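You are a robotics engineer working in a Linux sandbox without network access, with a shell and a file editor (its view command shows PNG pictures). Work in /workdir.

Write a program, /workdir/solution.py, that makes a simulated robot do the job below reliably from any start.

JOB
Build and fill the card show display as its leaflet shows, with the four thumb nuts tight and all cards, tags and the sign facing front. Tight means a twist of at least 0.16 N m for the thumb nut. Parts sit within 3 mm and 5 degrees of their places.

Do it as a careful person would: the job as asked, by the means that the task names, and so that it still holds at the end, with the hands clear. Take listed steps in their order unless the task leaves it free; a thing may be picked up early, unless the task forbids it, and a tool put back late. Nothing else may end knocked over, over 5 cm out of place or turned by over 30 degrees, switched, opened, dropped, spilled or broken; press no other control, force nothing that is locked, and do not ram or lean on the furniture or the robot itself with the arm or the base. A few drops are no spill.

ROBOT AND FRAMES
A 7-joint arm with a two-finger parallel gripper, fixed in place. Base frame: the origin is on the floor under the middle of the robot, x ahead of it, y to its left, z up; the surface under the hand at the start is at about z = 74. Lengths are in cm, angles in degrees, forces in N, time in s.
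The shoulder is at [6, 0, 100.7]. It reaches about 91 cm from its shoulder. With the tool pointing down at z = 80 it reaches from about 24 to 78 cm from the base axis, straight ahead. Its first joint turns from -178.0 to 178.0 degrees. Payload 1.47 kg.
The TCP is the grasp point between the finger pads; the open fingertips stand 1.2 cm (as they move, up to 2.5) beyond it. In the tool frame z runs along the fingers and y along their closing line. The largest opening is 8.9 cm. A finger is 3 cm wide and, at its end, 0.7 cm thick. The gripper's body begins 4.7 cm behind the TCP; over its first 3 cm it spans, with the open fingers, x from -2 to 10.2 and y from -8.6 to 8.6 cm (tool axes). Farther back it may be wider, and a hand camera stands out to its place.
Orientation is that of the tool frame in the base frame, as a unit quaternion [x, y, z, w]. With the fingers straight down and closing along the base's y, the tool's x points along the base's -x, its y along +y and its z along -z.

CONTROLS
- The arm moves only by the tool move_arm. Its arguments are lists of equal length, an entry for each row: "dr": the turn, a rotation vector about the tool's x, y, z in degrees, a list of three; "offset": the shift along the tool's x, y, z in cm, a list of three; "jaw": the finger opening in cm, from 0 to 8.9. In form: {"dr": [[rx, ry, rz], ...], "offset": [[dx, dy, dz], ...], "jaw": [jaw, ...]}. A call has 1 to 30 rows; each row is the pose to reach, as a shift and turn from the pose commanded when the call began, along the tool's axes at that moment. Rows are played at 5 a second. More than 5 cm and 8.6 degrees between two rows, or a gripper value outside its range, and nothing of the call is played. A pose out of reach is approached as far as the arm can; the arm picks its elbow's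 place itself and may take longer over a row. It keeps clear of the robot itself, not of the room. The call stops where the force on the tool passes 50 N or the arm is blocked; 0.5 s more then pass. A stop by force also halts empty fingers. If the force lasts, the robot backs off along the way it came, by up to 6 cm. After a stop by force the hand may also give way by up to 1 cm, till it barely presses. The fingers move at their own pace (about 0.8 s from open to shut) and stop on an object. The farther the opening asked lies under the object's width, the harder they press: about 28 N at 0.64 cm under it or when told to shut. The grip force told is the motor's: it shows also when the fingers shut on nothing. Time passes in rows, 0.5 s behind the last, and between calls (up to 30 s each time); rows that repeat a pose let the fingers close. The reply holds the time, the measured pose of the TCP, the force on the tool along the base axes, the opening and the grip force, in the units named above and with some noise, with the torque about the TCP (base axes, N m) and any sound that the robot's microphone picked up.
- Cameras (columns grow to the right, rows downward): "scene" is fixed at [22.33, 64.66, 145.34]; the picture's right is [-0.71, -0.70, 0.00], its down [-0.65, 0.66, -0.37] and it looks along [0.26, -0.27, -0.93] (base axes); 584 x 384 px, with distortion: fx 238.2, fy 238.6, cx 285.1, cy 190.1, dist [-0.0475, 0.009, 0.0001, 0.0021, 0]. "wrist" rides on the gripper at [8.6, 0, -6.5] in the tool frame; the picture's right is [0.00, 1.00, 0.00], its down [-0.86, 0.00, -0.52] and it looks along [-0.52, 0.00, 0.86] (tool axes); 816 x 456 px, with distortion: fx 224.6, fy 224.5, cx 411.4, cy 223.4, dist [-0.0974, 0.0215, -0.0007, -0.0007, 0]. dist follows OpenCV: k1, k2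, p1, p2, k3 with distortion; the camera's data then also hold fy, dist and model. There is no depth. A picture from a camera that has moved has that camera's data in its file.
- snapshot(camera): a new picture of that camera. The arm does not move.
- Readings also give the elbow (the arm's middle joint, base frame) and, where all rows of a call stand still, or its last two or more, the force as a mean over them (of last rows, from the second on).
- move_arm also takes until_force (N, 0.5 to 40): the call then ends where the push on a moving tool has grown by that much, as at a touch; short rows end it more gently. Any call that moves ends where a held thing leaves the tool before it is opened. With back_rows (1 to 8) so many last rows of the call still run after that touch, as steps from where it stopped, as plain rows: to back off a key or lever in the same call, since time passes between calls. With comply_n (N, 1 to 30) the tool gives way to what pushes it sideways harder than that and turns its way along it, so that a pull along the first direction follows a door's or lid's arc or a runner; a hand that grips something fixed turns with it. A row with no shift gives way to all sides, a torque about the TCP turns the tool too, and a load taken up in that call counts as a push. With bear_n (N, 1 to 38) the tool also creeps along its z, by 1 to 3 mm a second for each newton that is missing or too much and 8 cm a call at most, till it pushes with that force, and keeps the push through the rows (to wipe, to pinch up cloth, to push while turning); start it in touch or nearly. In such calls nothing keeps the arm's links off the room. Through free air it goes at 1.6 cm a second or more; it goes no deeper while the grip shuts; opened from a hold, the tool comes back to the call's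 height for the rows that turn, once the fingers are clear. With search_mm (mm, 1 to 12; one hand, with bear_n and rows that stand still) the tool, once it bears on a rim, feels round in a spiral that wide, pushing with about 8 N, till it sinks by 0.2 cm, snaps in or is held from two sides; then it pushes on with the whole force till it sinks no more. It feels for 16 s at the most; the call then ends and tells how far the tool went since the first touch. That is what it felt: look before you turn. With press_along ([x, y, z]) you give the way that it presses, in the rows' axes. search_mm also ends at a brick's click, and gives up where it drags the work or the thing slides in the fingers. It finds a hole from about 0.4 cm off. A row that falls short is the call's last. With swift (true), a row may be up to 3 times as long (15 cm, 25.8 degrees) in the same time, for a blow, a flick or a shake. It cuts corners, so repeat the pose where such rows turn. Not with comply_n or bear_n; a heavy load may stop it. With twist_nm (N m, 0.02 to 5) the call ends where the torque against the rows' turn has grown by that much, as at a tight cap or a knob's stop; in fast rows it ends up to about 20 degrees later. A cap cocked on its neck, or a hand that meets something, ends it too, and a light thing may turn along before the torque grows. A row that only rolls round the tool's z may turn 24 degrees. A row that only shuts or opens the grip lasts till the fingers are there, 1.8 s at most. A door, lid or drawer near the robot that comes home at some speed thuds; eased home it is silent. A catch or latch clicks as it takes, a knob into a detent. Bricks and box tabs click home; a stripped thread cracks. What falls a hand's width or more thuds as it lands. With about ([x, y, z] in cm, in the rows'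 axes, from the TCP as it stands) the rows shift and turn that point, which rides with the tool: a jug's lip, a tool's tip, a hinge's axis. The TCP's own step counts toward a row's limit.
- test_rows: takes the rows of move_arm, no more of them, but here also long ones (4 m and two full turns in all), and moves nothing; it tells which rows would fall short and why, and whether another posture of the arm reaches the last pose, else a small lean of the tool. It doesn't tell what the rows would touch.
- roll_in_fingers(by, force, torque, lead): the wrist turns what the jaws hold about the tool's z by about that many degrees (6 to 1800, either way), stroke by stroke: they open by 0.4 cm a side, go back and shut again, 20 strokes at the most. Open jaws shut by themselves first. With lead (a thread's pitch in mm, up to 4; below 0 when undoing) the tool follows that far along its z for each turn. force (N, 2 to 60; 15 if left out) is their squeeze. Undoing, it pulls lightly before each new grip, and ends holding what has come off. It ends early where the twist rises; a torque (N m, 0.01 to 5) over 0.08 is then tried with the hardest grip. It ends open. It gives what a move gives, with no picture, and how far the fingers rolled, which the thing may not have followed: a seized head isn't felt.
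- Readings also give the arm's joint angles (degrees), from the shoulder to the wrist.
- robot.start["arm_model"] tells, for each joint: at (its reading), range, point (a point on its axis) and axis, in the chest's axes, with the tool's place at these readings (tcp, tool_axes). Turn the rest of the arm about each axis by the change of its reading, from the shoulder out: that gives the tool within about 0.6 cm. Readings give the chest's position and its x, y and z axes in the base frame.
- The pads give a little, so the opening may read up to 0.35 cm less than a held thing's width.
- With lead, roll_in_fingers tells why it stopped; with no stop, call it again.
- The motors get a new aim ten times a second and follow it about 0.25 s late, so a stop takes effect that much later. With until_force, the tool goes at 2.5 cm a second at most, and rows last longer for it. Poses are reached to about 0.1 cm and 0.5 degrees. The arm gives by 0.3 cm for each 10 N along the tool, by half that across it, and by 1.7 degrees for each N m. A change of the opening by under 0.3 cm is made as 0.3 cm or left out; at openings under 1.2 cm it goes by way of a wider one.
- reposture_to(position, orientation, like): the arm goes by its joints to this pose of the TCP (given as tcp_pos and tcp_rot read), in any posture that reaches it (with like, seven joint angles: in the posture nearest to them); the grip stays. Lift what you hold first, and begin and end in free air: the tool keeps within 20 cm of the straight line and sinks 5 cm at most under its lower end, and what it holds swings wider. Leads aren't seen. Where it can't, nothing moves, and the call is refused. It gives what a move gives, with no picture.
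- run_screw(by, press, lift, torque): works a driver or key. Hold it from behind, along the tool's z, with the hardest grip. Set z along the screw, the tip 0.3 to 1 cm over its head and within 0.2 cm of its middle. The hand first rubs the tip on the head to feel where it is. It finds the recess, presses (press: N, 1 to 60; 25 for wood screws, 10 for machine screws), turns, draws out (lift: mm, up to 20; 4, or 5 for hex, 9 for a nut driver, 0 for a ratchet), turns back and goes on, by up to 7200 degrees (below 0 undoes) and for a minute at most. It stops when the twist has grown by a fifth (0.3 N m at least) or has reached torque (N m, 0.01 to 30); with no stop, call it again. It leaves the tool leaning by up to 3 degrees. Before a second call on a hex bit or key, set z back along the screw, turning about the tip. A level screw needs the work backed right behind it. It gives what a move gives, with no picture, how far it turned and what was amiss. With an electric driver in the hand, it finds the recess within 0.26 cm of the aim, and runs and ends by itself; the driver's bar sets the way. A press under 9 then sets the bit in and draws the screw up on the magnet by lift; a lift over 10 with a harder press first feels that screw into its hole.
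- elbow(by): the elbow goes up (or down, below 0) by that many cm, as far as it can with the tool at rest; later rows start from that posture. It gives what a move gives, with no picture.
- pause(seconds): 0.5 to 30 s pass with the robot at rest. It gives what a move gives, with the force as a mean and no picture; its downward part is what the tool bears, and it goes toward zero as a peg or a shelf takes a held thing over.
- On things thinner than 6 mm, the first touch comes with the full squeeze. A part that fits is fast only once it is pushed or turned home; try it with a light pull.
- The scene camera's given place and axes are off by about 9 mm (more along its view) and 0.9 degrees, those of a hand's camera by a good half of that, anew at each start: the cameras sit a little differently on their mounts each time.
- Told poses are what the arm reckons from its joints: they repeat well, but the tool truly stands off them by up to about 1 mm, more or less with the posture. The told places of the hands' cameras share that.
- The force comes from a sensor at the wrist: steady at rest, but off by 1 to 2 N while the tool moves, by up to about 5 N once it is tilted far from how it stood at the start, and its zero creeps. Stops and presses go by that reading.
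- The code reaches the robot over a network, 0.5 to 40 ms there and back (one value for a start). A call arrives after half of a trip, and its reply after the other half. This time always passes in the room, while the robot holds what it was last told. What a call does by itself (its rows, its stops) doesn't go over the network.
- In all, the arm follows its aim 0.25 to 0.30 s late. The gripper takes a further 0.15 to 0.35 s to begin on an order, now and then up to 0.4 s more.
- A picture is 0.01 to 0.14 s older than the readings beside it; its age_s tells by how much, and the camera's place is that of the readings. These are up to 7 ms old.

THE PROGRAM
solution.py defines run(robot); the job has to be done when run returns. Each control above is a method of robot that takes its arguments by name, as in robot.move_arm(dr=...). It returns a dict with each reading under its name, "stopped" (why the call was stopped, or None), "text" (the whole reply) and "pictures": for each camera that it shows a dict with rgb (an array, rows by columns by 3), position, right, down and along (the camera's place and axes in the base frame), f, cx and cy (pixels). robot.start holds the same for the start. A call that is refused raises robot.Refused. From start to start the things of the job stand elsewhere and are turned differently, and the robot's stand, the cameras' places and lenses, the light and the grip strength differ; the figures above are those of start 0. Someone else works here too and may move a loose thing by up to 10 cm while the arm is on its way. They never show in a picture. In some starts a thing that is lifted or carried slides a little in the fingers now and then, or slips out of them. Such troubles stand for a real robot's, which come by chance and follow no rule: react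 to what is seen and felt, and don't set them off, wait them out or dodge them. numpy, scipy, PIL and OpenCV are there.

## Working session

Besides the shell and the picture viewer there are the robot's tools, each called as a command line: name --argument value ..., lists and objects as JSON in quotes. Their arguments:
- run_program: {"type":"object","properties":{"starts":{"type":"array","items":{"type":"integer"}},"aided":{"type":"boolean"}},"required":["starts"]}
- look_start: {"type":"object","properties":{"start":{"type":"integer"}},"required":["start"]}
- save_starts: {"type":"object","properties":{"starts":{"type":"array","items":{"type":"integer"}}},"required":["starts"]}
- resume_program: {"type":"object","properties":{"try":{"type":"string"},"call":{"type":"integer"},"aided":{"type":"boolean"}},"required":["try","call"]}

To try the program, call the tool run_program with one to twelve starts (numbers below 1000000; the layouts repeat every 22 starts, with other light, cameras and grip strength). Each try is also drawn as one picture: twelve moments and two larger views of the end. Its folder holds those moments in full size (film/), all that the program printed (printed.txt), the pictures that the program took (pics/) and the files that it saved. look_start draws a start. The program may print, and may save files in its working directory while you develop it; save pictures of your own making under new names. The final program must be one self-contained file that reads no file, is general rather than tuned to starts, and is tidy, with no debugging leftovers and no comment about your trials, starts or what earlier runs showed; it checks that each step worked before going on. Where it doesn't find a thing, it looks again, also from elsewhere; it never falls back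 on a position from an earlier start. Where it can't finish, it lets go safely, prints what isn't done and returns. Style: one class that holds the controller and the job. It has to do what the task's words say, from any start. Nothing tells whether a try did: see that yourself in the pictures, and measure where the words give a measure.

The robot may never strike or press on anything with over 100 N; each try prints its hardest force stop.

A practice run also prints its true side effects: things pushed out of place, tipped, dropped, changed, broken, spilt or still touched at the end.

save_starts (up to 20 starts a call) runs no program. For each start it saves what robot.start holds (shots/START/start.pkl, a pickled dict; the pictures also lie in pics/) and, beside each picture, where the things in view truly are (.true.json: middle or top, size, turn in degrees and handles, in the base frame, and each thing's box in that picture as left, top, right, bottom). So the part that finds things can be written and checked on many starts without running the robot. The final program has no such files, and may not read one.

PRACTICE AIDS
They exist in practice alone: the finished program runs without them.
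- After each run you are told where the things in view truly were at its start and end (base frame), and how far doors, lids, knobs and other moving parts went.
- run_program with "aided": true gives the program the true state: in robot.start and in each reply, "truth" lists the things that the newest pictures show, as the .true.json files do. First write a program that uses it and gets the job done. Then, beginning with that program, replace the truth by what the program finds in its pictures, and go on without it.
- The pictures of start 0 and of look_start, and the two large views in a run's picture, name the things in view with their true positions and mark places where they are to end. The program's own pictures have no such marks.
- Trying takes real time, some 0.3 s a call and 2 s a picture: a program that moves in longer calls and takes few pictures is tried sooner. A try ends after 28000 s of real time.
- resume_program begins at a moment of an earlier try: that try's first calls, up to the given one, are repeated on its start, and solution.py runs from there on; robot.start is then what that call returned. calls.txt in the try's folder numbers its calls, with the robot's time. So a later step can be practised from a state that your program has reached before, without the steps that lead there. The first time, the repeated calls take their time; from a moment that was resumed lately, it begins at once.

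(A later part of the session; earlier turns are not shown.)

```bash
cd /workdir; cat src/55_lost.py; cat dev/debug.py
```

```text
    # ------------------------------------------------------------------ finding a part that fell

    @staticmethod
    def hue(colours):
        """Colours without their brightness."""
        logs = np.log(np.asarray(colours, np.float32) + 20.0)
        return logs - logs.mean(-1, keepdims=True)

    def clues(self, part, view):
        """A view's edge field and how like the part's each pixel's colour is, known things left out."""
        colour = COLOURS[part.kind if part.kind in COLOURS else part.name]
        unlike = (norm(self.hue(view.image) - self.hue(colour), axis=2) / (0.09 + 0.2 * norm(self.hue(colour)))) ** 2
        unlike += (np.log((view.image.mean(2) + 20.0) / (np.mean(colour) + 20.0)) / 0.8) ** 2
        alike, strange = np.exp(-unlike / 2).astype(np.float32), np.ones(unlike.shape, np.float32)
        for thing in self.standing() + [self.fingers(view)]:
            _, pixels, normals, _ = self.seen_edges(thing, view)
            along = 4.0 * normals[:, ::-1] * [-1.0, 1.0]
            cv2.polylines(strange, list(np.rint(np.stack([pixels - along, pixels + along], 1)).astype(np.int32)),
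                          False, 0.25, 2)
            if len(pixels) and thing.shape is part.shape and part.kind not in FLAT:
                cv2.fillConvexPoly(alike, cv2.convexHull(np.rint(pixels).astype(np.int32)), 0.0)
        return np.dstack([self.edge_field(view.image, view.faint, 0.5) * strange[..., None], alike])

    def heights(self, points, part, cell=0.2):
        """The height of whatever, other than a part, is known to lie under each of some points."""
        low = points.reshape(-1, 3).min(0)[:2]
        cells = np.rint((points[..., :2] - low) / cell).astype(int)
        chart = np.full(cells.reshape(-1, 2).max(0)[::-1] + 1, self.table, np.float32)
        signs = np.array(list(itertools.product((-1.0, 1.0), repeat=3)))
        boxes = self.solids([(t.shape.boxes, t.pose) for t in self.standing(part) if t.kind != "leaflet"])
        corners = [middle + (signs * half) @ axes.T for middle, axes, half in zip(*boxes)]
        for box in sorted(corners, key=lambda box: box[:, 2].max()):
            outline = cv2.convexHull(np.rint((box[:, :2] - low) / cell).astype(np.int32))
            cv2.fillConvexPoly(chart, outline, float(box[:, 2].max()))
        return chart[cells[..., 1], cells[..., 0]]

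    def guesses(self, part, spread, count):
        """Random poses in which a part may have come to rest; most parts fall over their foot."""
        dice, middle = self.dice, self.weight_point(part)
        rolls = np.choose(dice.integers(4, size=count), [
            dice.normal(0.0, 12.0, count), dice.uniform(-180.0, 180.0, count),
            dice.normal(95.0, 15.0, count), dice.normal(-95.0, 15.0, count)])
        if part.kind in LYING:
            rolls = dice.choice(LYING[part.kind], count)
        wild = dice.random((2, count)) < (1.0 if part.kind == "nut" else 0.25)
        yaws = self.yaw_of(part.pose) + np.where(wild[0], dice.uniform(-180.0, 180.0, count),
                                                 dice.normal(0.0, 6.0, count))
        pitches = dice.normal(0.0, 3.0, count) * (1.0 + 3.0 * wild[1]) * (part.kind != "nut")
        poses = np.tile(np.eye(4), (count, 1, 1))
        poses[:, :3, :3] = Rotation.from_euler("ZYX", np.c_[yaws, pitches, rolls], degrees=True).as_matrix()
        poses[:, :3, 3] = self.carry(part.pose, middle) - poses[:, :3, :3] @ middle
        poses[:, :2, 3] += dice.normal(0.0, spread, (count, 2)) * dice.choice((0.3, 1.0), (count, 1))
        outline = part.shape.edges[::1 + len(part.shape.edges) // 50, :3]
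        points = outline @ poses[:, :3, :3].transpose(0, 2, 1) + poses[:, None, :3, 3]
        sunk = (np.abs(rolls) < 12.0) * dice.uniform(-0.7, 1.3, count).clip(0.0, 1.0)
        poses[:, 2, 3] += (self.heights(points, part) - points[..., 2]).max(1) - sunk * HOLDER_DEPTH.get(part.kind, 0.0)
        return poses

    def likeness(self, part, poses, views, fields, samples):
        """How well each of many poses of a part meets the edge fields of some views."""
        edges = part.shape.edges[self.dice.permutation(len(part.shape.edges))[:samples]].astype(np.float32)
        scores = []
        for some in np.array_split(poses, 1 + len(poses) // 4000):
            turns = some[:, :3, :3].transpose(0, 2, 1)
            points, along = edges[:, :3] @ turns + some[:, None, :3, 3], edges[:, 3:6] @ turns
            inner = points - 0.17 * (edges[:, 6:9] + edges[:, 9:12]) @ turns
            found = total = 0.0
            for view, field in zip(views, fields):
                camera = self.camera(view)
                sight = (turns @ (camera[:3, 3] - some[:, :3, 3])[..., None])[..., 0]
                facing = np.maximum(*(sight @ edges[:, face].T for face in (slice(6, 9), slice(9, 12)))) > 0.0
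                local, run = (points - camera[:3, 3]) @ camera[:3, :3], along @ camera[:3, :3]
                u, v = (run[..., i] * local[..., 2] - local[..., i] * run[..., 2] for i in (0, 1))
                seen = self.sample(field, self.project(view, points))
                edge = (seen[..., 0] * (v * v - u * u) - seen[..., 1] * 2 * u * v) / (u * u + v * v + 1e-6)
                alike = self.sample(field, self.project(view, inner))[..., 2]
                found += (facing * (edge * (0.25 + 0.75 * alike) + (0.5 if part.kind == "nut" else 0.1) * alike)).sum(1)
                total += facing.sum(1)
            scores.append(found / np.maximum(total, 1))
        return np.concatenate(scores)

    def likely_poses(self, part, views, clues, spread):
        """The best few of many guessed poses, each of which has climbed toward the pictures."""
        poses = np.vstack([part.pose[None], self.guesses(part, spread, 60000)])
        middle = self.weight_point(part)
        freedom = np.repeat([1.0, 140.0 / max(SIZES[part.kind])], 3)
        if part.kind == "nut":
            freedom[2:5] = 0.0
        for blur, keep, brood, step in ((3.0, 1500, 1, 0.0), (2.5, 600, 14, 0.35), (2.0, 250, 24, 0.25),
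                                        (1.5, 100, 40, 0.15), (1.0, 60, 60, 0.1), (1.0, 30, 60, 0.05)):
            fields = [cv2.GaussianBlur(field, (0, 0), blur) for field in clues]
            steps = self.dice.normal(0.0, step, (len(poses), brood, 6)) * freedom
            steps[:, 0] = 0.0
            moves = self.twists(steps.reshape(-1, 6)).reshape(-1, brood, 4, 4)
            places = (poses[:, :3, :3] @ middle + poses[:, :3, 3])[:, None] + steps[..., :3]
            poses = moves @ poses[:, None]
            poses[..., :3, 3] = places - poses[..., :3, :3] @ middle
            scores = self.likeness(part, poses.reshape(-1, 4, 4), views, fields, 80 if step else 40).reshape(-1, brood)
            order = np.argsort(-scores.max(1))
            best = order, scores.argmax(1)[order]
            sorts = np.rint(np.c_[places[best] / 0.7, 2.5 * poses[best][:, :3, 2]])
            first = np.sort(np.unique(sorts, axis=0, return_index=True)[1])[:keep]
            poses = poses[best][first]
        return list(poses)

    def likeliest(self, part, views, spread, hints):
        """The score, the support and a stand-in at the pose that the pictures bear out best."""
        clues, found = [self.clues(part, view) for view in views], []
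        fields = [cv2.GaussianBlur(field, (0, 0), 1.0) for field in clues]
        middle, tilt = self.weight_point(part), 2.5 if part.kind == "nut" else 5.0
        for pose in hints + [part.pose] + self.likely_poses(part, views, clues, spread):
            probe = self.probe(part)
            probe.pose = pose
            support = self.fit(probe, views, (0.3, 0.3, 0.2, tilt, tilt, 6.0),
                               self.pose(*self.carry(pose, middle)), (3.0, 2.0, 1.5, 1.5))
            if self.is_new(probe, self.standing()):
                score = support + self.likeness(part, probe.pose[None], views, fields, 200)[0]
                found.append((score + 0.03 * probe.pose[2, 2], support, probe))
        self.log("  likeliest", *["%.2f/%.2f/%d" % (f[0], f[1], np.degrees(np.arccos(f[2].pose[2, 2]))) for f in sorted(found, key=lambda f: -f[0])[:5]])
        return max(found, key=lambda option: option[0], default=(0.0, 0.0, part))

    def bedded(self, part, pose):
        """The pose, tipped a little till the part rests on what lies under it, if that is near."""
        middle, outline = self.weight_point(part), part.shape.edges[:, :3]
        levers = np.array([norm(np.cross(axis, outline - middle), axis=1).max() for axis in (X, Y, Z)])
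        tips = self.dice.normal(0.0, 0.2, (3000, 3)) * self.dice.random((3000, 1))
        turns = Rotation.from_rotvec((tips / levers) @ pose[:3, :3].T * [1.0, 1.0, 0.0]).as_matrix() @ pose[:3, :3]
        points = self.carry(pose, middle) + (outline - middle) @ turns.transpose(0, 2, 1)
        rises = (self.heights(points, part, 0.1) - points[..., 2]).max(1)
        best = np.argmin(rises + 0.15 * norm(tips, axis=1))
        if abs(rises[best]) > 0.3:
            return pose
        bedded = np.eye(4)
        bedded[:3] = np.c_[turns[best], self.carry(pose, middle) - turns[best] @ middle + rises[best] * Z]
        return bedded

    def misprint(self, probe, views):
        """How badly a rail's slots, or the print on a flat part's faces, agree with its pose."""
        if probe.kind == "rail":
            return (0.4 - self.support(probe, views)) * sum(len(self.seen_edges(probe, view)[0]) for view in views)
        length, thickness, height = SIZES[probe.kind]
        levels, total = np.linspace(0.08, 0.92, 15), 0.0
        for view in views:
            sight = self.carry(inv(probe.pose), self.camera(view)[:3, 3]) - height / 2 * Z
            points = self.carry(probe.pose, np.stack(np.broadcast_arrays(
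                np.linspace(-0.35, 0.35, 40) * length, np.sign(sight[1]) * thickness / 2,
                levels[:, None] * height), -1))
            shown = ~self.hidden(view, points.reshape(-1, 3), probe).reshape(len(levels), -1).any(1)
            grey = np.log(self.sample(view.image, self.project(view, points)).mean(2) + 10.0)
            ink = np.minimum(1.0, (grey - cv2.blur(grey, (15, 1))).std(1) / 0.08)
            low, high = PRINT[probe.kind][int(sight[1] > 0.0)]
            total += (shown * (ink - (low < levels) * (levels < high)) ** 2).mean() * (sight[1] / norm(sight)) ** 2
        return total

    def turned_right(self, part, pose, views):
        """Of the poses with the same outline, the one that the print and the former pose speak for."""
        if part.kind == "nut":
            return pose @ self.pose(yaw=np.degrees(np.arctan2(-pose[2, 0], pose[2, 1])))
        if part.kind == "side":
            return pose
        middle, options = self.pose(z=SIZES[part.kind][2] / 2), []
        for yaw, roll in itertools.product((0.0, 180.0), repeat=2):
            probe = self.probe(part)
            probe.pose = pose @ middle @ self.pose(yaw=yaw, roll=roll) @ inv(middle)
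            kept = (probe.pose[:3, :3] * part.pose[:3, :3]).sum(0) @ (0.03, 0.0, 0.015)
            options.append((self.misprint(probe, views) - kept, probe.pose))
        self.log("  print", np.array([option[0] for option in options]))
        return min(options, key=lambda option: option[0])[1]

    def free_slots(self, kind, part):
        """The tray with a kind's holders, and the slots in it that hold nothing but this part."""
        name, slots = self.holder_slots(kind)
        tray = self.named[name]
        return tray, [slot for slot in slots
                      if all(norm((tray.pose @ slot - t.pose)[:3, 3]) > 1.5 for t in self.standing(part))]

    def sits_in(self, part, seat):
        x, y, z = self.between(seat, part.pose)[:3]
        along, up = (seat[:3, :3].T @ part.pose[:3, axis] for axis in (0, 2))
        return (np.hypot(x, y) < 0.4 and -0.4 < z < HOME.get(part.kind, 0.3) and up[2] > 0.985
                and (part.kind == "nut" or along[0] > 0.998))

    def find_lost(self, step):
        """Finds the part that isn't where it was: in its seat, in a holder or wherever it fell."""
        part, finds, self.jaw = self.lost, [], OPEN
        point = np.r_[part.pose[:2, 3], self.table + 1.0 + SIZES[part.kind][2] / 2]
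        self.log("LOST", part.name or part.kind, point)
        for distance, spread, turns in ((26.0, 5.0, (-110.0, 0.0, 110.0)), (40.0, 14.0, (-135.0, -45.0, 45.0, 135.0))):
            views = [self.view_of(point, distance, turn, 10.0) for turn in turns]
            for station in map(self.named.get, STATIONS):
                if norm(station.pose[:2, 3] - point[:2]) < 22.0 and not self.align(station, views, 1.2):
                    self.search(station)
            tray, slots = self.free_slots(part.kind, part)
            hints = [self.seat(step)] + [tray.pose @ slot for slot in slots]
            for roll in {"rail": LYING["rail"], "nut": (0.0,)}.get(part.kind, ()):
                hints += [t.pose for t in self.loose_parts(part.kind, views, point, 12.0 + 2.0 * spread, 1, roll)]
            *_, probe = self.likeliest(part, views, spread, hints)
            close = self.sights(probe, 3)
            finds.append((*self.likeliest(probe, close, 0.7, hints), close + views))
            if finds[-1][0] > 0.98:
                break
        score, support, probe, views = max(finds, key=lambda find: find[0])
        if score < 0.8 or support < 0.5:
            raise RuntimeError("it can't be found")
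        part.pose = self.turned_right(part, self.bedded(part, probe.pose), views)
        part.name, part.carrier, self.lost = None if part.kind in COLOURS else part.name, None, None
        self.log("  found", support, int(np.degrees(np.arccos(part.pose[2, 2]))), self.chk(part))
        for slot, yaw in itertools.product(slots, (0.0, 180.0)):
            if self.sits_in(part, tray.pose @ slot @ self.pose(yaw=yaw)):
                part.pose, part.carrier = tray.pose @ slot @ self.pose(yaw=yaw), tray
        if any(self.sits_in(part, seat) for seat in self.twins(part.kind, self.seat(step))):
            self.take_as_placed(part, step)



import pickle, time, os, sys, traceback
class Dbg(DisplayBuilder):
    nview=0
    def log(s,*a):
        with open('log.txt','a') as f: print('[%.0f]'%s.now['clock'],*[np.array2string(x,precision=2,suppress_small=True,max_line_width=250) if isinstance(x,np.ndarray) else (round(float(x),3) if isinstance(x,(float,np.floating)) else x) for x in a],file=f)
    ncall=0
    def call(s,control,**a):
        try: r=super().call(control,**a)
        except RuntimeError as e:
            with open('rec.pkl','ab') as f: pickle.dump((control,a,str(e)),f)
            raise
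        s.ncall+=1
        with open('rec.pkl','ab') as f:
            if s.ncall==1: pickle.dump(dict(s.robot.start),f)
            pickle.dump((control,a,dict(r,held=s.held and (s.held.kind,s.held.name,s.grip),jaw=s.jaw,mount_error=s.mount_error,table=s.table,world=s.snapshot_world() if control=='snapshot' else None)),f)
        with open('calls.log','a') as f:
            print(s.ncall,control,sys._getframe(2).f_code.co_name,{k:(v if k not in('dr','offset','jaw') else (len(v),np.round(v[-1],2).tolist())) for k,v in a.items()},'|',' ; '.join(l for l in r['text'].split('\n') if not l.startswith(('chest','elbow','joints allow'))),file=f)
        return r
    def save(s,tag):
        d={k:v for k,v in s.__dict__.items() if k not in('robot','now','view')}
        pickle.dump(d,open('state_%s.pkl'%tag,'wb')); s.log('SAVED',tag,'call',s.ncall)
    @classmethod
    def resume(cls,robot,path):
        s=cls.__new__(cls); s.__dict__.update(pickle.load(open(path,'rb'))); s.robot=robot; s.now=robot.start; s.ncall=0; s.patch(); s.view=s.make_view(pickle.load(open('/workdir/'+path.split('/workdir/')[-1].rsplit('/',1)[0]+'/rec.pkl','rb'))['pictures']['wrist']); return s
    def patch(s):
        s.shapes=s.make_shapes()
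        for t in s.things: t.shape=s.shapes[t.kind]
        for k,v in dict(dice=np.random.default_rng(1),width=0.0,detour=None,unreached=[],disturbed=False).items(): s.__dict__.setdefault(k,v)
    toss=None
    def pick(s,part,grasp):
        super().pick(part,grasp)
        if s.toss is None or s.detour is not None: return
        (lift,*a),s.toss=s.toss,None
        s.slide(lift*Z,1.5); s.move(s.aim@s.twists(a))
        part.pose=s.tool()@s.grip; s.held=None; s.lost=part; s.jaw=s.width+1.5
        s.rows(np.array([[0,0,-1.5*i,0,0,0] for i in (0,0,0,1,2,3)],float))
        raise RuntimeError('TOSSED')
    T={}
    def do(s,step):
        tag=step[0].replace(' ','_'); first=not os.path.exists('state_%s.pkl'%tag)
        if first and STEPS.index(step) in s.T: s.toss=s.T[STEPS.index(step)]
        super().do(step)
        if first: s.save(tag)
    def explore(s): super().explore(); s.save('explored')
    def look_over(s): s.log('TILTS',s.tilts()); super().look_over(); s.log('END',s.tilts(),[t.name for t in s.things if t.loose])
    def put(s,rest):
        super().put(rest); s.nt+=1; s.save('put%d'%s.nt)
    def find_lost(s,step):
        super().find_lost(step); s.nt+=1; s.save('found%d'%s.nt)
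    def true(s,word,near=None):
        L=[t for t in s.now.get('truth') or [] if word in t['name']]
        if not L: return None
        near=s.tool()[:3,3] if near is None else near
        return min(L,key=lambda t:norm(np.array(t['centre'])-near))
    WORD={'side':'stepped','rail':'rail','nut':'nut','card':'card slab','tag':'tag','sign':'sign'}
    def chk(s,part=None):
        pose=s.tool()@s.grip if part is None else part.pose; part=part or s.held
        c=s.carry(pose,np.array([0,0,part.shape.boxes[:,1,2].max()/2])); t=s.true(s.WORD[part.kind],c)
        if not t: return 'T:-'
        d=(np.array(t['centre'])-[0,0,TABLE-s.table]-c)@pose[:3,:3]
        return 'T:%.1f %.1f %.1f tilt %d%s'%(*d,t['tilt'],' !!' if norm(d)>.4 or t['tilt']>2 else '')
    def snapshot_world(s):
        ix=lambda c: None if c is None else [i for i,t in enumerate(s.things) if t is c][0]
        return [(t.kind,t.name,t.pose,ix(t.carrier),t is s.held,t is s.lost) for t in s.things]
    nt=0
    def trouble(s):
        s.nt+=1; s.save('retry%d'%s.nt); return [(t['name'],t['centre'],t['yaw'],t['tilt']) for t in s.now.get('truth') or [] if t['tilt']>8 and 'rail' not in t['name']]
    def fm(s): return np.array(s.now.get('mean force',s.now['wrist_force'])),np.array(s.now['moment'])
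    def tilts(s):
        T={}
        for c in ('scene','wrist'):
            for t in s.robot.snapshot(camera=c).get('truth') or []: T[t['name'][:3]]=t['tilt']
            s.ncall+=1
            with open('rec.pkl','ab') as f: pickle.dump(('x',{},'-'),f)
            with open('calls.log','a') as f: print(s.ncall,'tilts',file=f)
        return ' '.join('%s%d'%kv for kv in T.items() if kv[1])
```

```bash
cd /workdir; cat src/65_detour.py; cat dev/rs.sh dev/cl.sh dev/lv.sh dev/sum.sh dev/ed.py
```

```text
    # ------------------------------------------------------------------ detours
    # A part that no usual grasp takes to its seat is first set down elsewhere, turned as needed.

    def odd_grasps(self, part):
        """Ways to hold a part between any two opposite faces, at any angle."""
        low, high = np.array(CORES.get(part.kind, part.shape.boxes[0]))
        own, grasps = [(part.shape.boxes, np.eye(4))], []
        pad = np.stack(np.meshgrid(np.arange(-1.475, 1.5, 0.05), 0.0, np.arange(-2.975, 0.0, 0.05)), -1).reshape(-1, 3)
        for axis in GRIP_AXES[part.kind]:
            width, (closing, first, second) = (high - low)[axis], np.roll(np.eye(3), -axis, axis=0)
            ticks = [(a - 0.7, a + 0.06, b - 0.06, b + 0.7) if b - a < 1.6 else np.linspace(a + 0.3, b - 0.3, 7)
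                     for a, b in zip(low, high)]
            ticks[axis] = [(low + high)[axis] / 2]
            opening = np.clip(width + 0.9, 1.8, OPEN)
            hands = [[(self.hand_boxes(gap), self.pose(z=-back))] for gap, back in ((width + 0.1, 0.0), (opening, 2.5))]
            for angle, corner, side in itertools.product(np.radians(range(0, 360, 15)), itertools.product(*ticks),
                                                         (1.5, -1.5)):
                tips, ahead = np.eye(4), np.cos(angle) * first + np.sin(angle) * second
                tips[:3] = np.c_[np.cross(closing, ahead), closing, ahead, corner + side * np.cross(closing, ahead)]
                points = self.carry(tips, pad)
                touched = points[((points > low) & (points < high)).all(1)]
                if len(touched) < 16 or part.kind == "nut" and np.ptp(touched[:, 1]) < 0.85:
                    continue
                cost = 6.0 + 20.0 / np.sqrt(len(touched)) + 0.4 * norm(touched.mean(0) - self.weight_point(part))
                poses = [tips @ self.pose(z=-self.fingertip(width), yaw=yaw) for yaw in (0.0, 180.0)]
                grasps += [SimpleNamespace(cost=cost, pose=pose, width=width, opening=opening) for pose in poses
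                           if all(self.gaps([pose], hand, own)[0] > 0.02 for hand in hands)]
        return grasps

    def free_spots(self, tray, part):
        """The two places on a tray with the most room for a part."""
        grid = np.stack(np.meshgrid(np.arange(-12.5, 12.6, 0.5), np.arange(-15.5, 15.6, 0.5), TRAY_TOP), -1)[:, :, 0]
        bare = np.abs(self.heights(self.carry(tray.pose, grid), part) - self.table - TRAY_TOP) < 0.3
        room, spots = cv2.distanceTransform(bare.astype(np.uint8), cv2.DIST_L2, 5), []
        for _ in range(2):
            spots.append(grid.reshape(-1, 3)[room.argmax()])
            room[norm(grid - spots[-1], axis=2) < 7.0] = 0.0
        return spots

    def rests(self, part):
        """Where a part can be left: on which tray, in which pose there, and how deep in a slot."""
        rests = []
        slot_kinds = [(part.kind, 0.0)] + [("tag", 90.0), ("tag", -90.0)] * (part.kind == "sign")
        for (kind, pitch), yaw in itertools.product(slot_kinds, (0.0, 180.0)):
            tray, slots = self.free_slots(kind, part)
            rests += [SimpleNamespace(tray=tray, pose=slot @ self.stood(part.kind, yaw=yaw, pitch=pitch),
                                      depth=HOLDER_DEPTH[kind]) for slot in slots]
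        rolls = {"nut": (0.0, 90.0), "rail": (0.0,)}.get(part.kind, (90.0, -90.0))
        for tray in map(self.named.get, STATIONS[1:]):
            for spot, roll, yaw in itertools.product(self.free_spots(tray, part), rolls, range(0, 360, 45)):
                pose = self.pose(*spot + 0.3 * (part.kind == "nut") * Z) @ self.stood(part.kind, yaw=yaw, roll=roll)
                lifted = self.shifted(tray.pose @ pose, 0.7 * Z)
                if self.gaps([lifted], [(part.shape.boxes, np.eye(4))], self.world(part))[0] > 0.5:
                    rests.append(SimpleNamespace(tray=tray, pose=pose, depth=0.0))
        return rests

    def drags(self, part):
        """Where the shut fingers can drag a flat part that lies, and their pose on it."""
        if part.kind not in FLAT or abs(part.pose[2, 1]) < 0.8:
            return []
        middle, outline = self.weight_point(part), part.shape.edges[:, :3]
        point, yaw = self.carry(part.pose, middle), self.yaw_of(part.pose)
        level = self.pose(yaw=yaw, roll=np.copysign(90.0, part.pose[2, 1]))
        level = self.shifted(level, point - self.carry(level, middle))
        tools = [self.hand(point + SIZES[part.kind][1] / 2 * Z, yaw + heading, tilt) @ self.pose(z=-self.fingertip(0.0))
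                 for heading in range(0, 360, 90) for tilt in (0.0, 20.0)]
        strains = [self.strain(self.shifted(tool, 0.6 * Z), part, 0.0) + 5.0 * abs(tool[2, 0]) for tool in tools]
        drags = []
        for heading, length in itertools.product(range(0, 360, 45), (1.0, 1.5, 2.0, 2.5, 3.5)):
            shift = length * self.pose(yaw=yaw + heading)[:3, 0]
            ground = self.heights(self.carry(level, outline) + shift, part)
            drop = (ground.max() + SIZES[part.kind][1] / 2 - point[2]) * Z
            way = [self.shifted(level, share * shift + drop + 0.1 * Z) for share in np.linspace(0.0, 1.0, 8)]
            gaps = self.gaps(way, [(part.shape.boxes, np.eye(4))], self.world(part))
            if drop[2] < 0.1 and (ground > ground.max() - 0.05).mean() > 0.7 and np.diff(gaps).min() > -0.02:
                cost, best = min((strain + self.strain(self.shifted(tool, shift + drop + 0.6 * Z), part, 0.0), number)
                                 for number, (strain, tool) in enumerate(zip(strains, tools)))
                drags.append(SimpleNamespace(cost=25.0 + cost, pose=self.shifted(level, shift + drop),
                                             tool=tools[best], shift=shift))
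        return drags

    def drag(self, part, way):
        """Drags a lying part into the open with the shut fingers."""
        self.jaw = 0.0
        self.travel(self.shifted(way.tool, 3.0 * Z))
        if not self.slide(-4.0 * Z, 0.1, until_force=3.0):
            raise RuntimeError("it isn't felt where it is seen")
        self.slide(way.shift, 0.25, bear_n=3.5)
        self.log("  dragged", self.between(self.shifted(way.tool, way.shift), self.tool()), *self.fm())
        self.slide(3.0 * Z, 1.0)
        part.pose, self.lost = way.pose, part

    def lean_costs(self, tools):
        """A rough cost of many tool poses, from how they lean; infinite near the table."""
        lean, roll = self.lean(tools), np.degrees(np.abs(tools[..., 2, 1]))
        boxes = self.hand_boxes(OPEN)[[0, 1, -3, -1]]
        boxes[:2, :, 1] = 0.0
        upward = tools[..., 2, None, None, :3]
        lowest = tools[..., 2, 3] + (upward * boxes).min(-2).sum(-1).min(-1)
        return np.where((lean < 76.0) & (roll < 35.0) & (lowest > self.table), (lean / 30.0) ** 2 + (roll / 12.0) ** 2, np.inf)

    def has_room(self, part, pose, grasp):
        """Whether the open hand gets to a part at some pose, and away again."""
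        tools = [self.shifted(pose @ grasp.pose, 0.08 * Z) @ self.pose(z=-back) for back in (0.0, 3.0, 7.0)]
        return (self.clearance(tools, grasp.opening, but=[part]) > (0.1, 0.3, 0.3)).all()

    def detour_strain(self, part, pose, grasp):
        if not self.has_room(part, pose, grasp):
            return np.inf
        return self.strain(self.shifted(pose @ grasp.pose, 0.08 * Z), part, grasp.opening, grasp.width)

    @staticmethod
    def cheapest_chain(costs, fees, finish):
        """Pairs of place and grasp, taking and leaving in turn, from a start to a rest with a finish.

        The first rows of costs are the rests, one for each finish; the others are the starts.
        """
        rests, arrivals, value = len(finish), [], finish
        for _ in range(3):
            arrivals.append(costs[:rests] + value[:, None])
            departures = (costs + arrivals[-1].min(0) + fees).min(1)
            value = np.minimum(finish, departures[:rests])
        place, chain = rests + departures[rests:].argmin(), []
        for arrival in arrivals[::-1] if np.isfinite(departures[place]) else ():
            onward = costs[place] + arrival.min(0) + fees
            if chain and finish[place] <= onward.min():
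                break
            chain += [(place, onward.argmin()), (arrival[:, onward.argmin()].argmin(), onward.argmin())]
            place = chain[-1][0]
        return chain

    def plan_detour(self, part, seats):
        """The start, first grasp and first rest (None for a seat) of the cheapest chain to a seat.

        Strains are worked out only for the chain that looks best, till one holds up or none is left.
        """
        grasps, rests = self.grasps(part.kind) + self.odd_grasps(part), self.rests(part)
        starts = [SimpleNamespace(cost=0.0, pose=pose, tool=None) for pose in self.twins(part.kind, part.pose)[::3]]
        starts += self.drags(part)
        poses = [rest.tray.pose @ rest.pose for rest in rests]
        finish = np.array([self.best_grasp(part, seats, pose)[0] for pose in poses] + [0.0] * len(seats))
        poses = np.array(poses + seats + [start.pose for start in starts])
        costs = self.lean_costs(poses[:, None] @ np.array([grasp.pose for grasp in grasps])) + 2.0
        costs[len(rests):len(finish)] += [15.0 if grasp.width == SIZES[part.kind][1] else np.inf for grasp in grasps]
        costs[len(finish):] += [[start.cost] for start in starts]
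        fees = np.array([grasp.cost for grasp in grasps]) + 10.0 + self.dice.random(len(grasps))
        checked, letdowns = set(), np.zeros(len(poses))
        while len(finish) and (chain := self.cheapest_chain(costs, fees, finish)):
            if checked.issuperset(chain):
                self.log("  plan", len(checked), *["%d:%.1f+%.0f w%.1f l%d" % (p, costs[p, g], fees[g], grasps[g].width, np.degrees(np.arcsin((poses[p] @ grasps[g].pose)[2, 0]))) for p, g in chain], finish[chain[-1][0]])
                (start, grasp), (rest, _) = chain[:2]
                return starts[start - len(finish)], grasps[grasp], rests[rest] if rest < len(rests) else None
            for place, grasp in set(chain) - checked:
                checked.add((place, grasp))
                costs[place, grasp] += self.detour_strain(part, poses[place], grasps[grasp]) - 2.0
                letdowns[place] += np.isinf(costs[place, grasp])
                if np.isinf(costs[place, grasp]) and letdowns[place] == 20:
                    costs[place] = [cost if np.isfinite(cost) and self.has_room(part, poses[place], other) else np.inf
                                    for cost, other in zip(costs[place], grasps)]
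        return None

    def make_room(self, fallen):
        """Picks up the nearest part in a holder that has a free slot farther from a fallen one."""
        point = self.carry(fallen.pose, self.weight_point(fallen))
        stock = [t for t in self.standing(fallen) if t.carrier is self.named["card tray"]]
        for part in sorted(stock, key=lambda t: norm(t.pose[:3, 3] - point)):
            tray, slots = self.free_slots(part.kind, part)
            depth, distance = HOLDER_DEPTH[part.kind], norm(part.pose[:3, 3] - point)
            for slot in sorted(slots, key=lambda slot: -norm((tray.pose @ slot)[:3, 3] - point)):
                pose, grasp = tray.pose @ slot, self.best_grasp(part, [tray.pose @ slot])[1]
                room = self.gaps([self.shifted(pose, (depth + 0.5) * Z)], [(part.shape.boxes, np.eye(4))], self.world(part))
                if distance + 1.0 < norm(pose[:3, 3] - point) and distance < 15.0 and room[0] > 0.3 and grasp is not None:
                    self.log("  make room", part.name, slot[:3, 3])
                    self.detour = SimpleNamespace(tray=tray, pose=slot, depth=depth)
                    return self.pick(part, grasp)
        raise RuntimeError("it can't be grasped where it is")

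    def plan_tipping(self, rail):
        """A grasp, and a rest past the tipping point, that roll a rail on its side or back onward."""
        quarters = round(np.degrees(np.arctan2(*rail.pose[2, 1:3])) / 90.0)
        lying, tray = self.stood("rail", roll=90.0 * quarters), self.named["kit tray"]
        width, height = SIZES["rail"][1:][::(-1) ** abs(quarters)]
        grasps = [SimpleNamespace(cost=abs(x), width=width, opening=width + 1.0, pose=inv(lying)
                                  @ self.hand((x, 0.0, height - 1.1 + self.fingertip(width)), heading))
                  for x in (0.0, 2.5, -2.5) for heading in (0.0, 180.0)]
        for grasp in grasps:
            grasp.cost += self.detour_strain(rail, rail.pose, grasp)
        line, options = np.outer(np.linspace(-14.0, 14.0, 15), X), []
        for way, yaw, x in itertools.product({1: (-1.0,), -1: (1.0,)}.get(quarters, (1.0, -1.0)),
                                             (90.0, -90.0), np.arange(-11.5, 11.6, 0.5)):
            edge = self.pose(x, yaw=yaw)
            edge[2, 3] = self.heights(self.carry(tray.pose @ edge, line), rail).max() - tray.pose[2, 3]
            tilted, fallen = (edge @ self.pose(roll=way * angle) @ self.pose(y=way * width / 2) @ lying
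                              for angle in (np.degrees(np.arctan2(width, height)) + 7.0, 90.0))
            ends = [self.shifted(tray.pose @ pose, 0.6 * Z) for pose in (tilted, fallen)]
            if edge[2, 3] < 2.2 and self.gaps(ends, [(rail.shape.boxes, np.eye(4))], self.world(rail)).min() > 0.4:
                under = self.heights(self.carry(tray.pose @ edge, line - way * (height / 2 + 0.7) * Y), rail)
                fee = 5.0 * (edge[2, 3] - TRAY_TOP) + 10.0 * (under.max() < tray.pose[2, 3] + edge[2, 3] - 0.3)
                options += [(grasp.cost + fee + self.detour_strain(rail, tray.pose @ tilted, grasp), grasp, tilted)
                            for grasp in sorted(grasps, key=lambda grasp: grasp.cost)[:3]]
        cost, grasp, pose = min(options, key=lambda option: option[0], default=(np.inf, None, None))
        if np.isinf(cost):
            raise RuntimeError("it can't be rolled upright")
        self.log("  tipping", quarters, cost, self.between(np.eye(4), pose), sum(np.isfinite(o[0]) for o in options))
        return grasp, SimpleNamespace(tray=tray, pose=pose, depth=0.0)

    def put(self, rest):
        """Sets the held part down on a rest; where it has come to lie is then to be seen."""
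        seat = self.hover(lambda: rest.tray.pose @ rest.pose, rest.tray, rest.depth)
        if rest.depth:
            self.slot_in(seat, rest.depth)
        elif not self.slide(-5.0 * Z, 0.1, until_force=3.0):
            raise RuntimeError("the tray isn't felt")
        self.drop_hold()

#!/bin/bash
# rs.sh run tag "python body" : builds a resume program and prints the call to resume at
cd /workdir
n=$(grep "SAVED $2 call" runs/$1/log.txt | awk '{print $NF}'); off=$(( $(grep -c '^ *[0-9]' runs/$1/calls.txt) - $(wc -l < runs/$1/calls.log) ))
cat > dev/r2.py <<F
def run(robot):
    b=Dbg.resume(robot,'/workdir/runs/$1/state_$2.pkl')
    def go(i,toss=None): b.toss=toss; b.do(STEPS[i])
    try:
        $3
    except Exception: b.log('FAIL',traceback.format_exc()); print(traceback.format_exc()[-200:])
F
dev/build.sh dev/r2.py; echo "resume $1 at $((n+off))"; grep "SAVED $2 call" runs/$1/log.txt; grep "^ *$((n+off))\b" runs/$1/calls.txt | cut -c1-60
#!/bin/bash
# cl.sh run from to
sed -n "$2,$3p" /workdir/runs/$1/calls.log | grep -v -e ' pause ' -e ' snapshot ' | sed -e 's/tcp_rot[^;]*;//' -e 's/joint angles[^;]*//' -e "s/'offset'/o/;s/'dr'/r/;s/'jaw'/j/;s/move_arm //;s/wrist_force/F/;s/moment/M/;s/gripper_width/w/;s/finger_force/ff/;s/tcp_pos/p/;s/clock/t/" | cut -c1-${4:-420}
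#!/bin/bash
# lv.sh run [pattern] : short log
/workdir/dev/lg.sh $1 "${2:-STEP}" "$3" | grep -v -e align -e SAVED -e ' held ' -e nudge -e ' felt ' -e ' update ' -e '^$' | sed -e 's/^\[\([0-9]*\)\]/\1/' -e 's/\(gripped [^ ]*\) \[[^]]*\] \[[^]]*\] \[[^]]*\]/\1/' -e 's/\(lifted [^ ]*\) \[[^]]*\] \[[^]]*\]/\1/' -e 's/\(home \[[^]]*\]\).*/\1/' | cut -c1-${W:-150}
#!/bin/bash
# sum.sh prefix : the troubles of each run
cd /workdir; for d in runs/$1*; do echo "== ${d#runs/} taps: $(awk '/STEP/{if(n)printf "%d ",n; n=0} / tap /{n++} END{print n}' $d/log.txt)"; grep -e STEP -e RETRY -e FAIL -e SEARCH -e fallen -e squared -e ' search ' -e END -e TILTS -e Error $d/log.txt | awk '/STEP/{s=$0; sub(/.*STEP /,"",s); next} {print s": "$0}' | sed -e 's/Traceback.*//;s/  */ /g;s/\[ /[/g;s/ \]/]/g;s/\([ [-]\)0\./\1./g' | cut -c1-170 | head -${2:-12}; done
def sub(p,*pairs):
    p='/workdir/src/'+p if '/' not in p else p
    s=open(p).read()
    for a,b in zip(pairs[::2],pairs[1::2]):
        assert a in s,(p,a)
        s=s.replace(a,b)
    open(p,'w').write(s)
def cut(p,start,end,new):
    p='/workdir/src/'+p if '/' not in p else p
    s=open(p).read(); a=s.index(start); b=s.index(end,a+1) if end else len(s)
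    open(p,'w').write(s[:a]+new+s[b:])
```

```bash
cd /workdir; sed -n '/STEP lower rail/,$p' runs/033_start144/log.txt | cut -c1-260 | head -90
```

```text
[212] STEP lower rail
[212] pick None [0.   0.   2.93] [ 0. -0.  1.] 2.8 4.4
[218]   update rail 0.929 1.0 [-0.    0.02  0.02  0.59  0.14 -0.09]
[222]   gripped 2.81 [ 0.19 -0.05 -0.04] [-0.04  0.09 -0.04] [ 0.02  0.   -0.02 -0.19 -0.17  0.16] [  7.9  29.9  14.6 110.8 -11.   41.  -18.2]
[224]   lifted 2.81 [ 0.2  0.  -1.4] [-0.01  0.04 -0.01] T:0.1 0.0 0.0 tilt 0
[230]   align plinth 0.822 0.593 [ 0.01 -0.02 -0.01  0.05  0.07 -0.02]
[233]   held T:0.0 0.0 -0.0 tilt 1
[233]   watch 0.879 0.875 [-0.04 -0.    0.    0.02 -0.28 -0.1 ] T:0.0 0.0 -0.0 tilt 1
[233]   align plinth 0.829 0.586 [ 0.02  0.02  0.01  0.13 -0.    0.07]
[242]   tap [0. 0.] -0.518
[248]   home [ 0.07  0.04 -0.01  0.18 -0.12 -0.36] [ 0.2 -0.6  0.5] [0.05 0.18 0.01]
[254]   align plinth 0.801 0.58 [ 0.01 -0.03 -0.01  0.19  0.12 -0.15]
[254]   stance lower rail 0.931 -0.005 T:-0.1 -0.0 0.0 tilt 0
[254] SAVED lower_rail call 140
[254] STEP lower left nut
[254] pick None [0.   0.   2.74] [ 0. -0.  1.] 2.5 4.1
[258]   update nut 0.788 0.757 [-0.02 -0.05  0.   -0.    0.   -0.  ]
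[264]   gripped 2.32 [ 0.17 -0.49  0.01] [0.09 0.04 0.  ] [ 0.   -0.01 -0.07 -0.03  0.12 -0.02] [ 19.2  28.1  17.  114.7 -12.7  38.9  14.2]
[266]   lifted 2.32 [ 0.3 -0.6 -0.8] [0.08 0.06 0.  ] T:-8.8 -9.5 -1.3 tilt 0 !!
[272]   align plinth 0.778 0.583 [-0.06  0.01  0.05  0.22 -0.2  -0.11]
[275]   held T:-25.4 14.6 -8.6 tilt 0 !!
[275]   align plinth 0.813 0.479 [ 0.03  0.02  0.05  0.22 -0.03  0.06]
[275]   update lower rail 0.958 0.704 [-0.11  0.01 -0.01 -0.    0.   -0.05]
[282]   rim -0.082 T:-25.4 14.0 -7.2 tilt 0 !!
[282]   felt T:-25.4 14.0 -7.3 tilt 0 !!
[289]   tap [0. 0.] -0.409
[290]   home [ 0.02 -0.01  0.59  0.05 -0.13 -0.28] [ 0.6 -0.1  0.4] [0.1  0.08 0.01]
[362]   roll ['', 'fingers rolled: 1150.0', 'strokes: 7'] [  -0.09    0.05    3.15   95.68 -152.33   -0.54]
[421]   roll ['', 'fingers rolled: 900.0', 'strokes: 6'] [ -0.09   0.04   2.98 -95.09 152.43  -0.72]
[445]   roll ['', 'fingers rolled: 123.0', 'strokes: 3', 'stopped: the twist at the wrist rose to the torque asked for'] [  -0.09    0.08    2.94 -178.33   23.57   -0.36]
[448]   tight True [ 0.4  1.  -0.5] [-0.02  0.11 -0.2 ]
[454]   align plinth 0.804 0.673 [ 0.03  0.02 -0.01  0.05  0.03  0.35]
[454]   stance lower left nut 0.873 0.007 T:-7.5 -28.3 -5.7 tilt 0 !!
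[454] SAVED lower_left_nut call 177
[454] STEP lower right nut
[454] pick None [0.   0.   2.74] [-0. -0.  1.] 2.5 4.1
[460]   update nut 0.818 0.784 [-0.03 -0.02  0.01 -0.01  0.01 -0.  ]
[465]   gripped 2.32 [ 0.43  0.26 -0.15] [-0.04  0.07  0.  ] [ 0.01  0.04  0.01  0.08  0.15 -0.02] [ 29.6  19.9   6.8 126.7  -4.1  33.5   9.4]
[468]   lifted 2.32 [ 0.4 -0.1 -0.4] [ 0.    0.07 -0.01] T:-4.1 -7.2 -1.4 tilt 0 !!
[475]   align plinth 0.834 0.723 [-0.08  0.02 -0.01 -0.35 -0.11  0.07]
[477]   held T:-27.2 2.8 -8.5 tilt 0 !!
[477]   align plinth 0.824 0.766 [-0.04 -0.01 -0.02 -0.03 -0.04 -0.15]
[477]   update lower rail 0.742 0.622 [ 0.04  0.01  0.01  0.   -0.02  0.53]
[485]   rim -0.006 T:-27.2 2.3 -7.1 tilt 0 !!
[485]   felt T:-27.2 2.3 -7.1 tilt 0 !!
[493]   tap [0. 0.] -0.434
[494]   home [ 0.02  0.07  0.57  0.06 -0.05 -0.17] [ 0.3 -0.2  1.3] [-0.11  0.06  0.  ]
[565]   roll ['', 'fingers rolled: 1150.0', 'strokes: 7'] [  -0.14   -0.05    3.13  132.4  -121.44    0.  ]
[624]   roll ['', 'fingers rolled: 900.0', 'strokes: 6'] [  -0.11    0.01    2.87 -132.23  121.28    0.72]
[649]   roll ['', 'fingers rolled: 122.0', 'strokes: 3', 'stopped: the twist at the wrist rose to the torque asked for'] [  -0.27   -0.06    2.89 -178.08  -20.98    0.36]
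[652]   tight True [ 1.2 -1.2  0. ] [-0.1   0.04 -0.27]
[658]   align plinth 0.69 0.624 [ 0.06 -0.08 -0.01  0.45 -0.11  0.29]
[658]   stance lower right nut 0.862 -0.023 T:17.1 -21.3 -6.0 tilt 0 !!
[658] SAVED lower_right_nut call 215
[658] STEP upper rail
[658] pick None [0.   0.   2.93] [0.04 0.18 0.98] 2.8 4.4
[665]   update rail 0.94 1.0 [ 0.03  0.04  0.01  0.26  0.15 -0.08]
[673]   gripped 2.81 [ 0.57  0.03 -0.08] [-0.01  0.05 -0.01] [ 0.    0.01 -0.03  0.12 -0.07 -0.03] [  3.4  41.7   9.6  89.4   2.7  56.1 -27.1]
[675]   lifted 2.81 [ 0.4  0.  -1.3] [-0.02  0.06  0.  ] T:0.1 0.0 -0.8 tilt 11 !!
[682]   align plinth 0.85 0.614 [ 0.03  0.    0.01  0.53  0.05 -0.52]
[684]   held T:0.0 0.1 -0.8 tilt 0 !!
[684]   watch 0.905 1.0 [-0.   -0.01 -0.8  -0.   -0.14 -0.04] T:0.0 0.1 -0.8 tilt 0 !!
[684]   align plinth 0.906 0.656 [ 0.02  0.01  0.03  0.58 -0.03  0.03]
[691]   tap [0. 0.] -0.474
[694]   home [ 0.04  0.05  1.98  0.27  0.1  -0.05] [0.7 0.6 1.2] [-0.15  0.18 -0.05]
[695]   binds 1.284 [ 0.3  1.5 -4.6] [-0.09  0.03  0.12]
[705]   tap [0.12 0.  ] 0.066
[706]   binds 0.3 [ 0.   1.2 -1.3] [-0.03 -0.11  0.1 ]
[709]   binds 0.25 [-0.2  1.  -1.1] [-0.02  0.06  0.12]
[718]   tap [-0.12  0.  ] 0.046
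[726]   tap [0.  0.1] 0.076
[734]   tap [ 0.  -0.1] 0.306
[735] SAVED retry1 call 265
[735] RETRY it doesn't go onto its studs []
[742]   align plinth 0.686 0.57 [-0.06  0.36  0.14 -0.52  0.23 -1.02]
[745]   held T:0.0 0.0 0.0 tilt 4 !!
[745]   watch 0.902 0.8 [-0.06  0.01  0.05  0.    4.04 -0.03] T:0.0 0.0 0.0 tilt 4 !!
[745]   align plinth 0.678 0.557 [ 0.   -0.03  0.14 -0.35  0.25  0.15]
[746] SAVED retry2 call 273
[746] RETRY the hand met something [('stepped side', [23.9, 39.3, 80.9], -165.0, 10), ('stepped side', [48.5, 46.1, 80.9], -165.0, 10)]
[754]   align plinth 0.751 0.577 [ 0.05 -0.04  0.08 -0.28  0.06  0.17]
[756]   held T:-0.0 0.0 0.0 tilt 1
[756]   watch 0.899 0.7 [-0.01 -0.03  0.03  0.01 -1.14  0.08] T:-0.0 0.0 0.0 tilt 1
[756]   align plinth 0.721 0.518 [ 0.02 -0.02 -0.01 -0.31  0.15 -0.05]
[758] SAVED retry3 call 281
[758] RETRY the hand met something [('stepped side', [23.9, 39.3, 80.9], -165.0, 10), ('stepped side', [48.5, 46.1, 80.9], -165.0, 10)]
[765]   align plinth 0.734 0.604 [-0.06  0.02  0.04 -0.25  0.08  0.1 ]
[768]   held T:-0.0 0.1 -0.0 tilt 1
[768]   watch 0.882 0.7 [ 0.01  0.02  0.04  0.01  0.44 -0.08] T:-0.0 0.1 -0.0 tilt 1
[768]   align plinth 0.734 0.5 [ 0.07 -0.01  0.01 -0.32  0.16 -0.12]
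```

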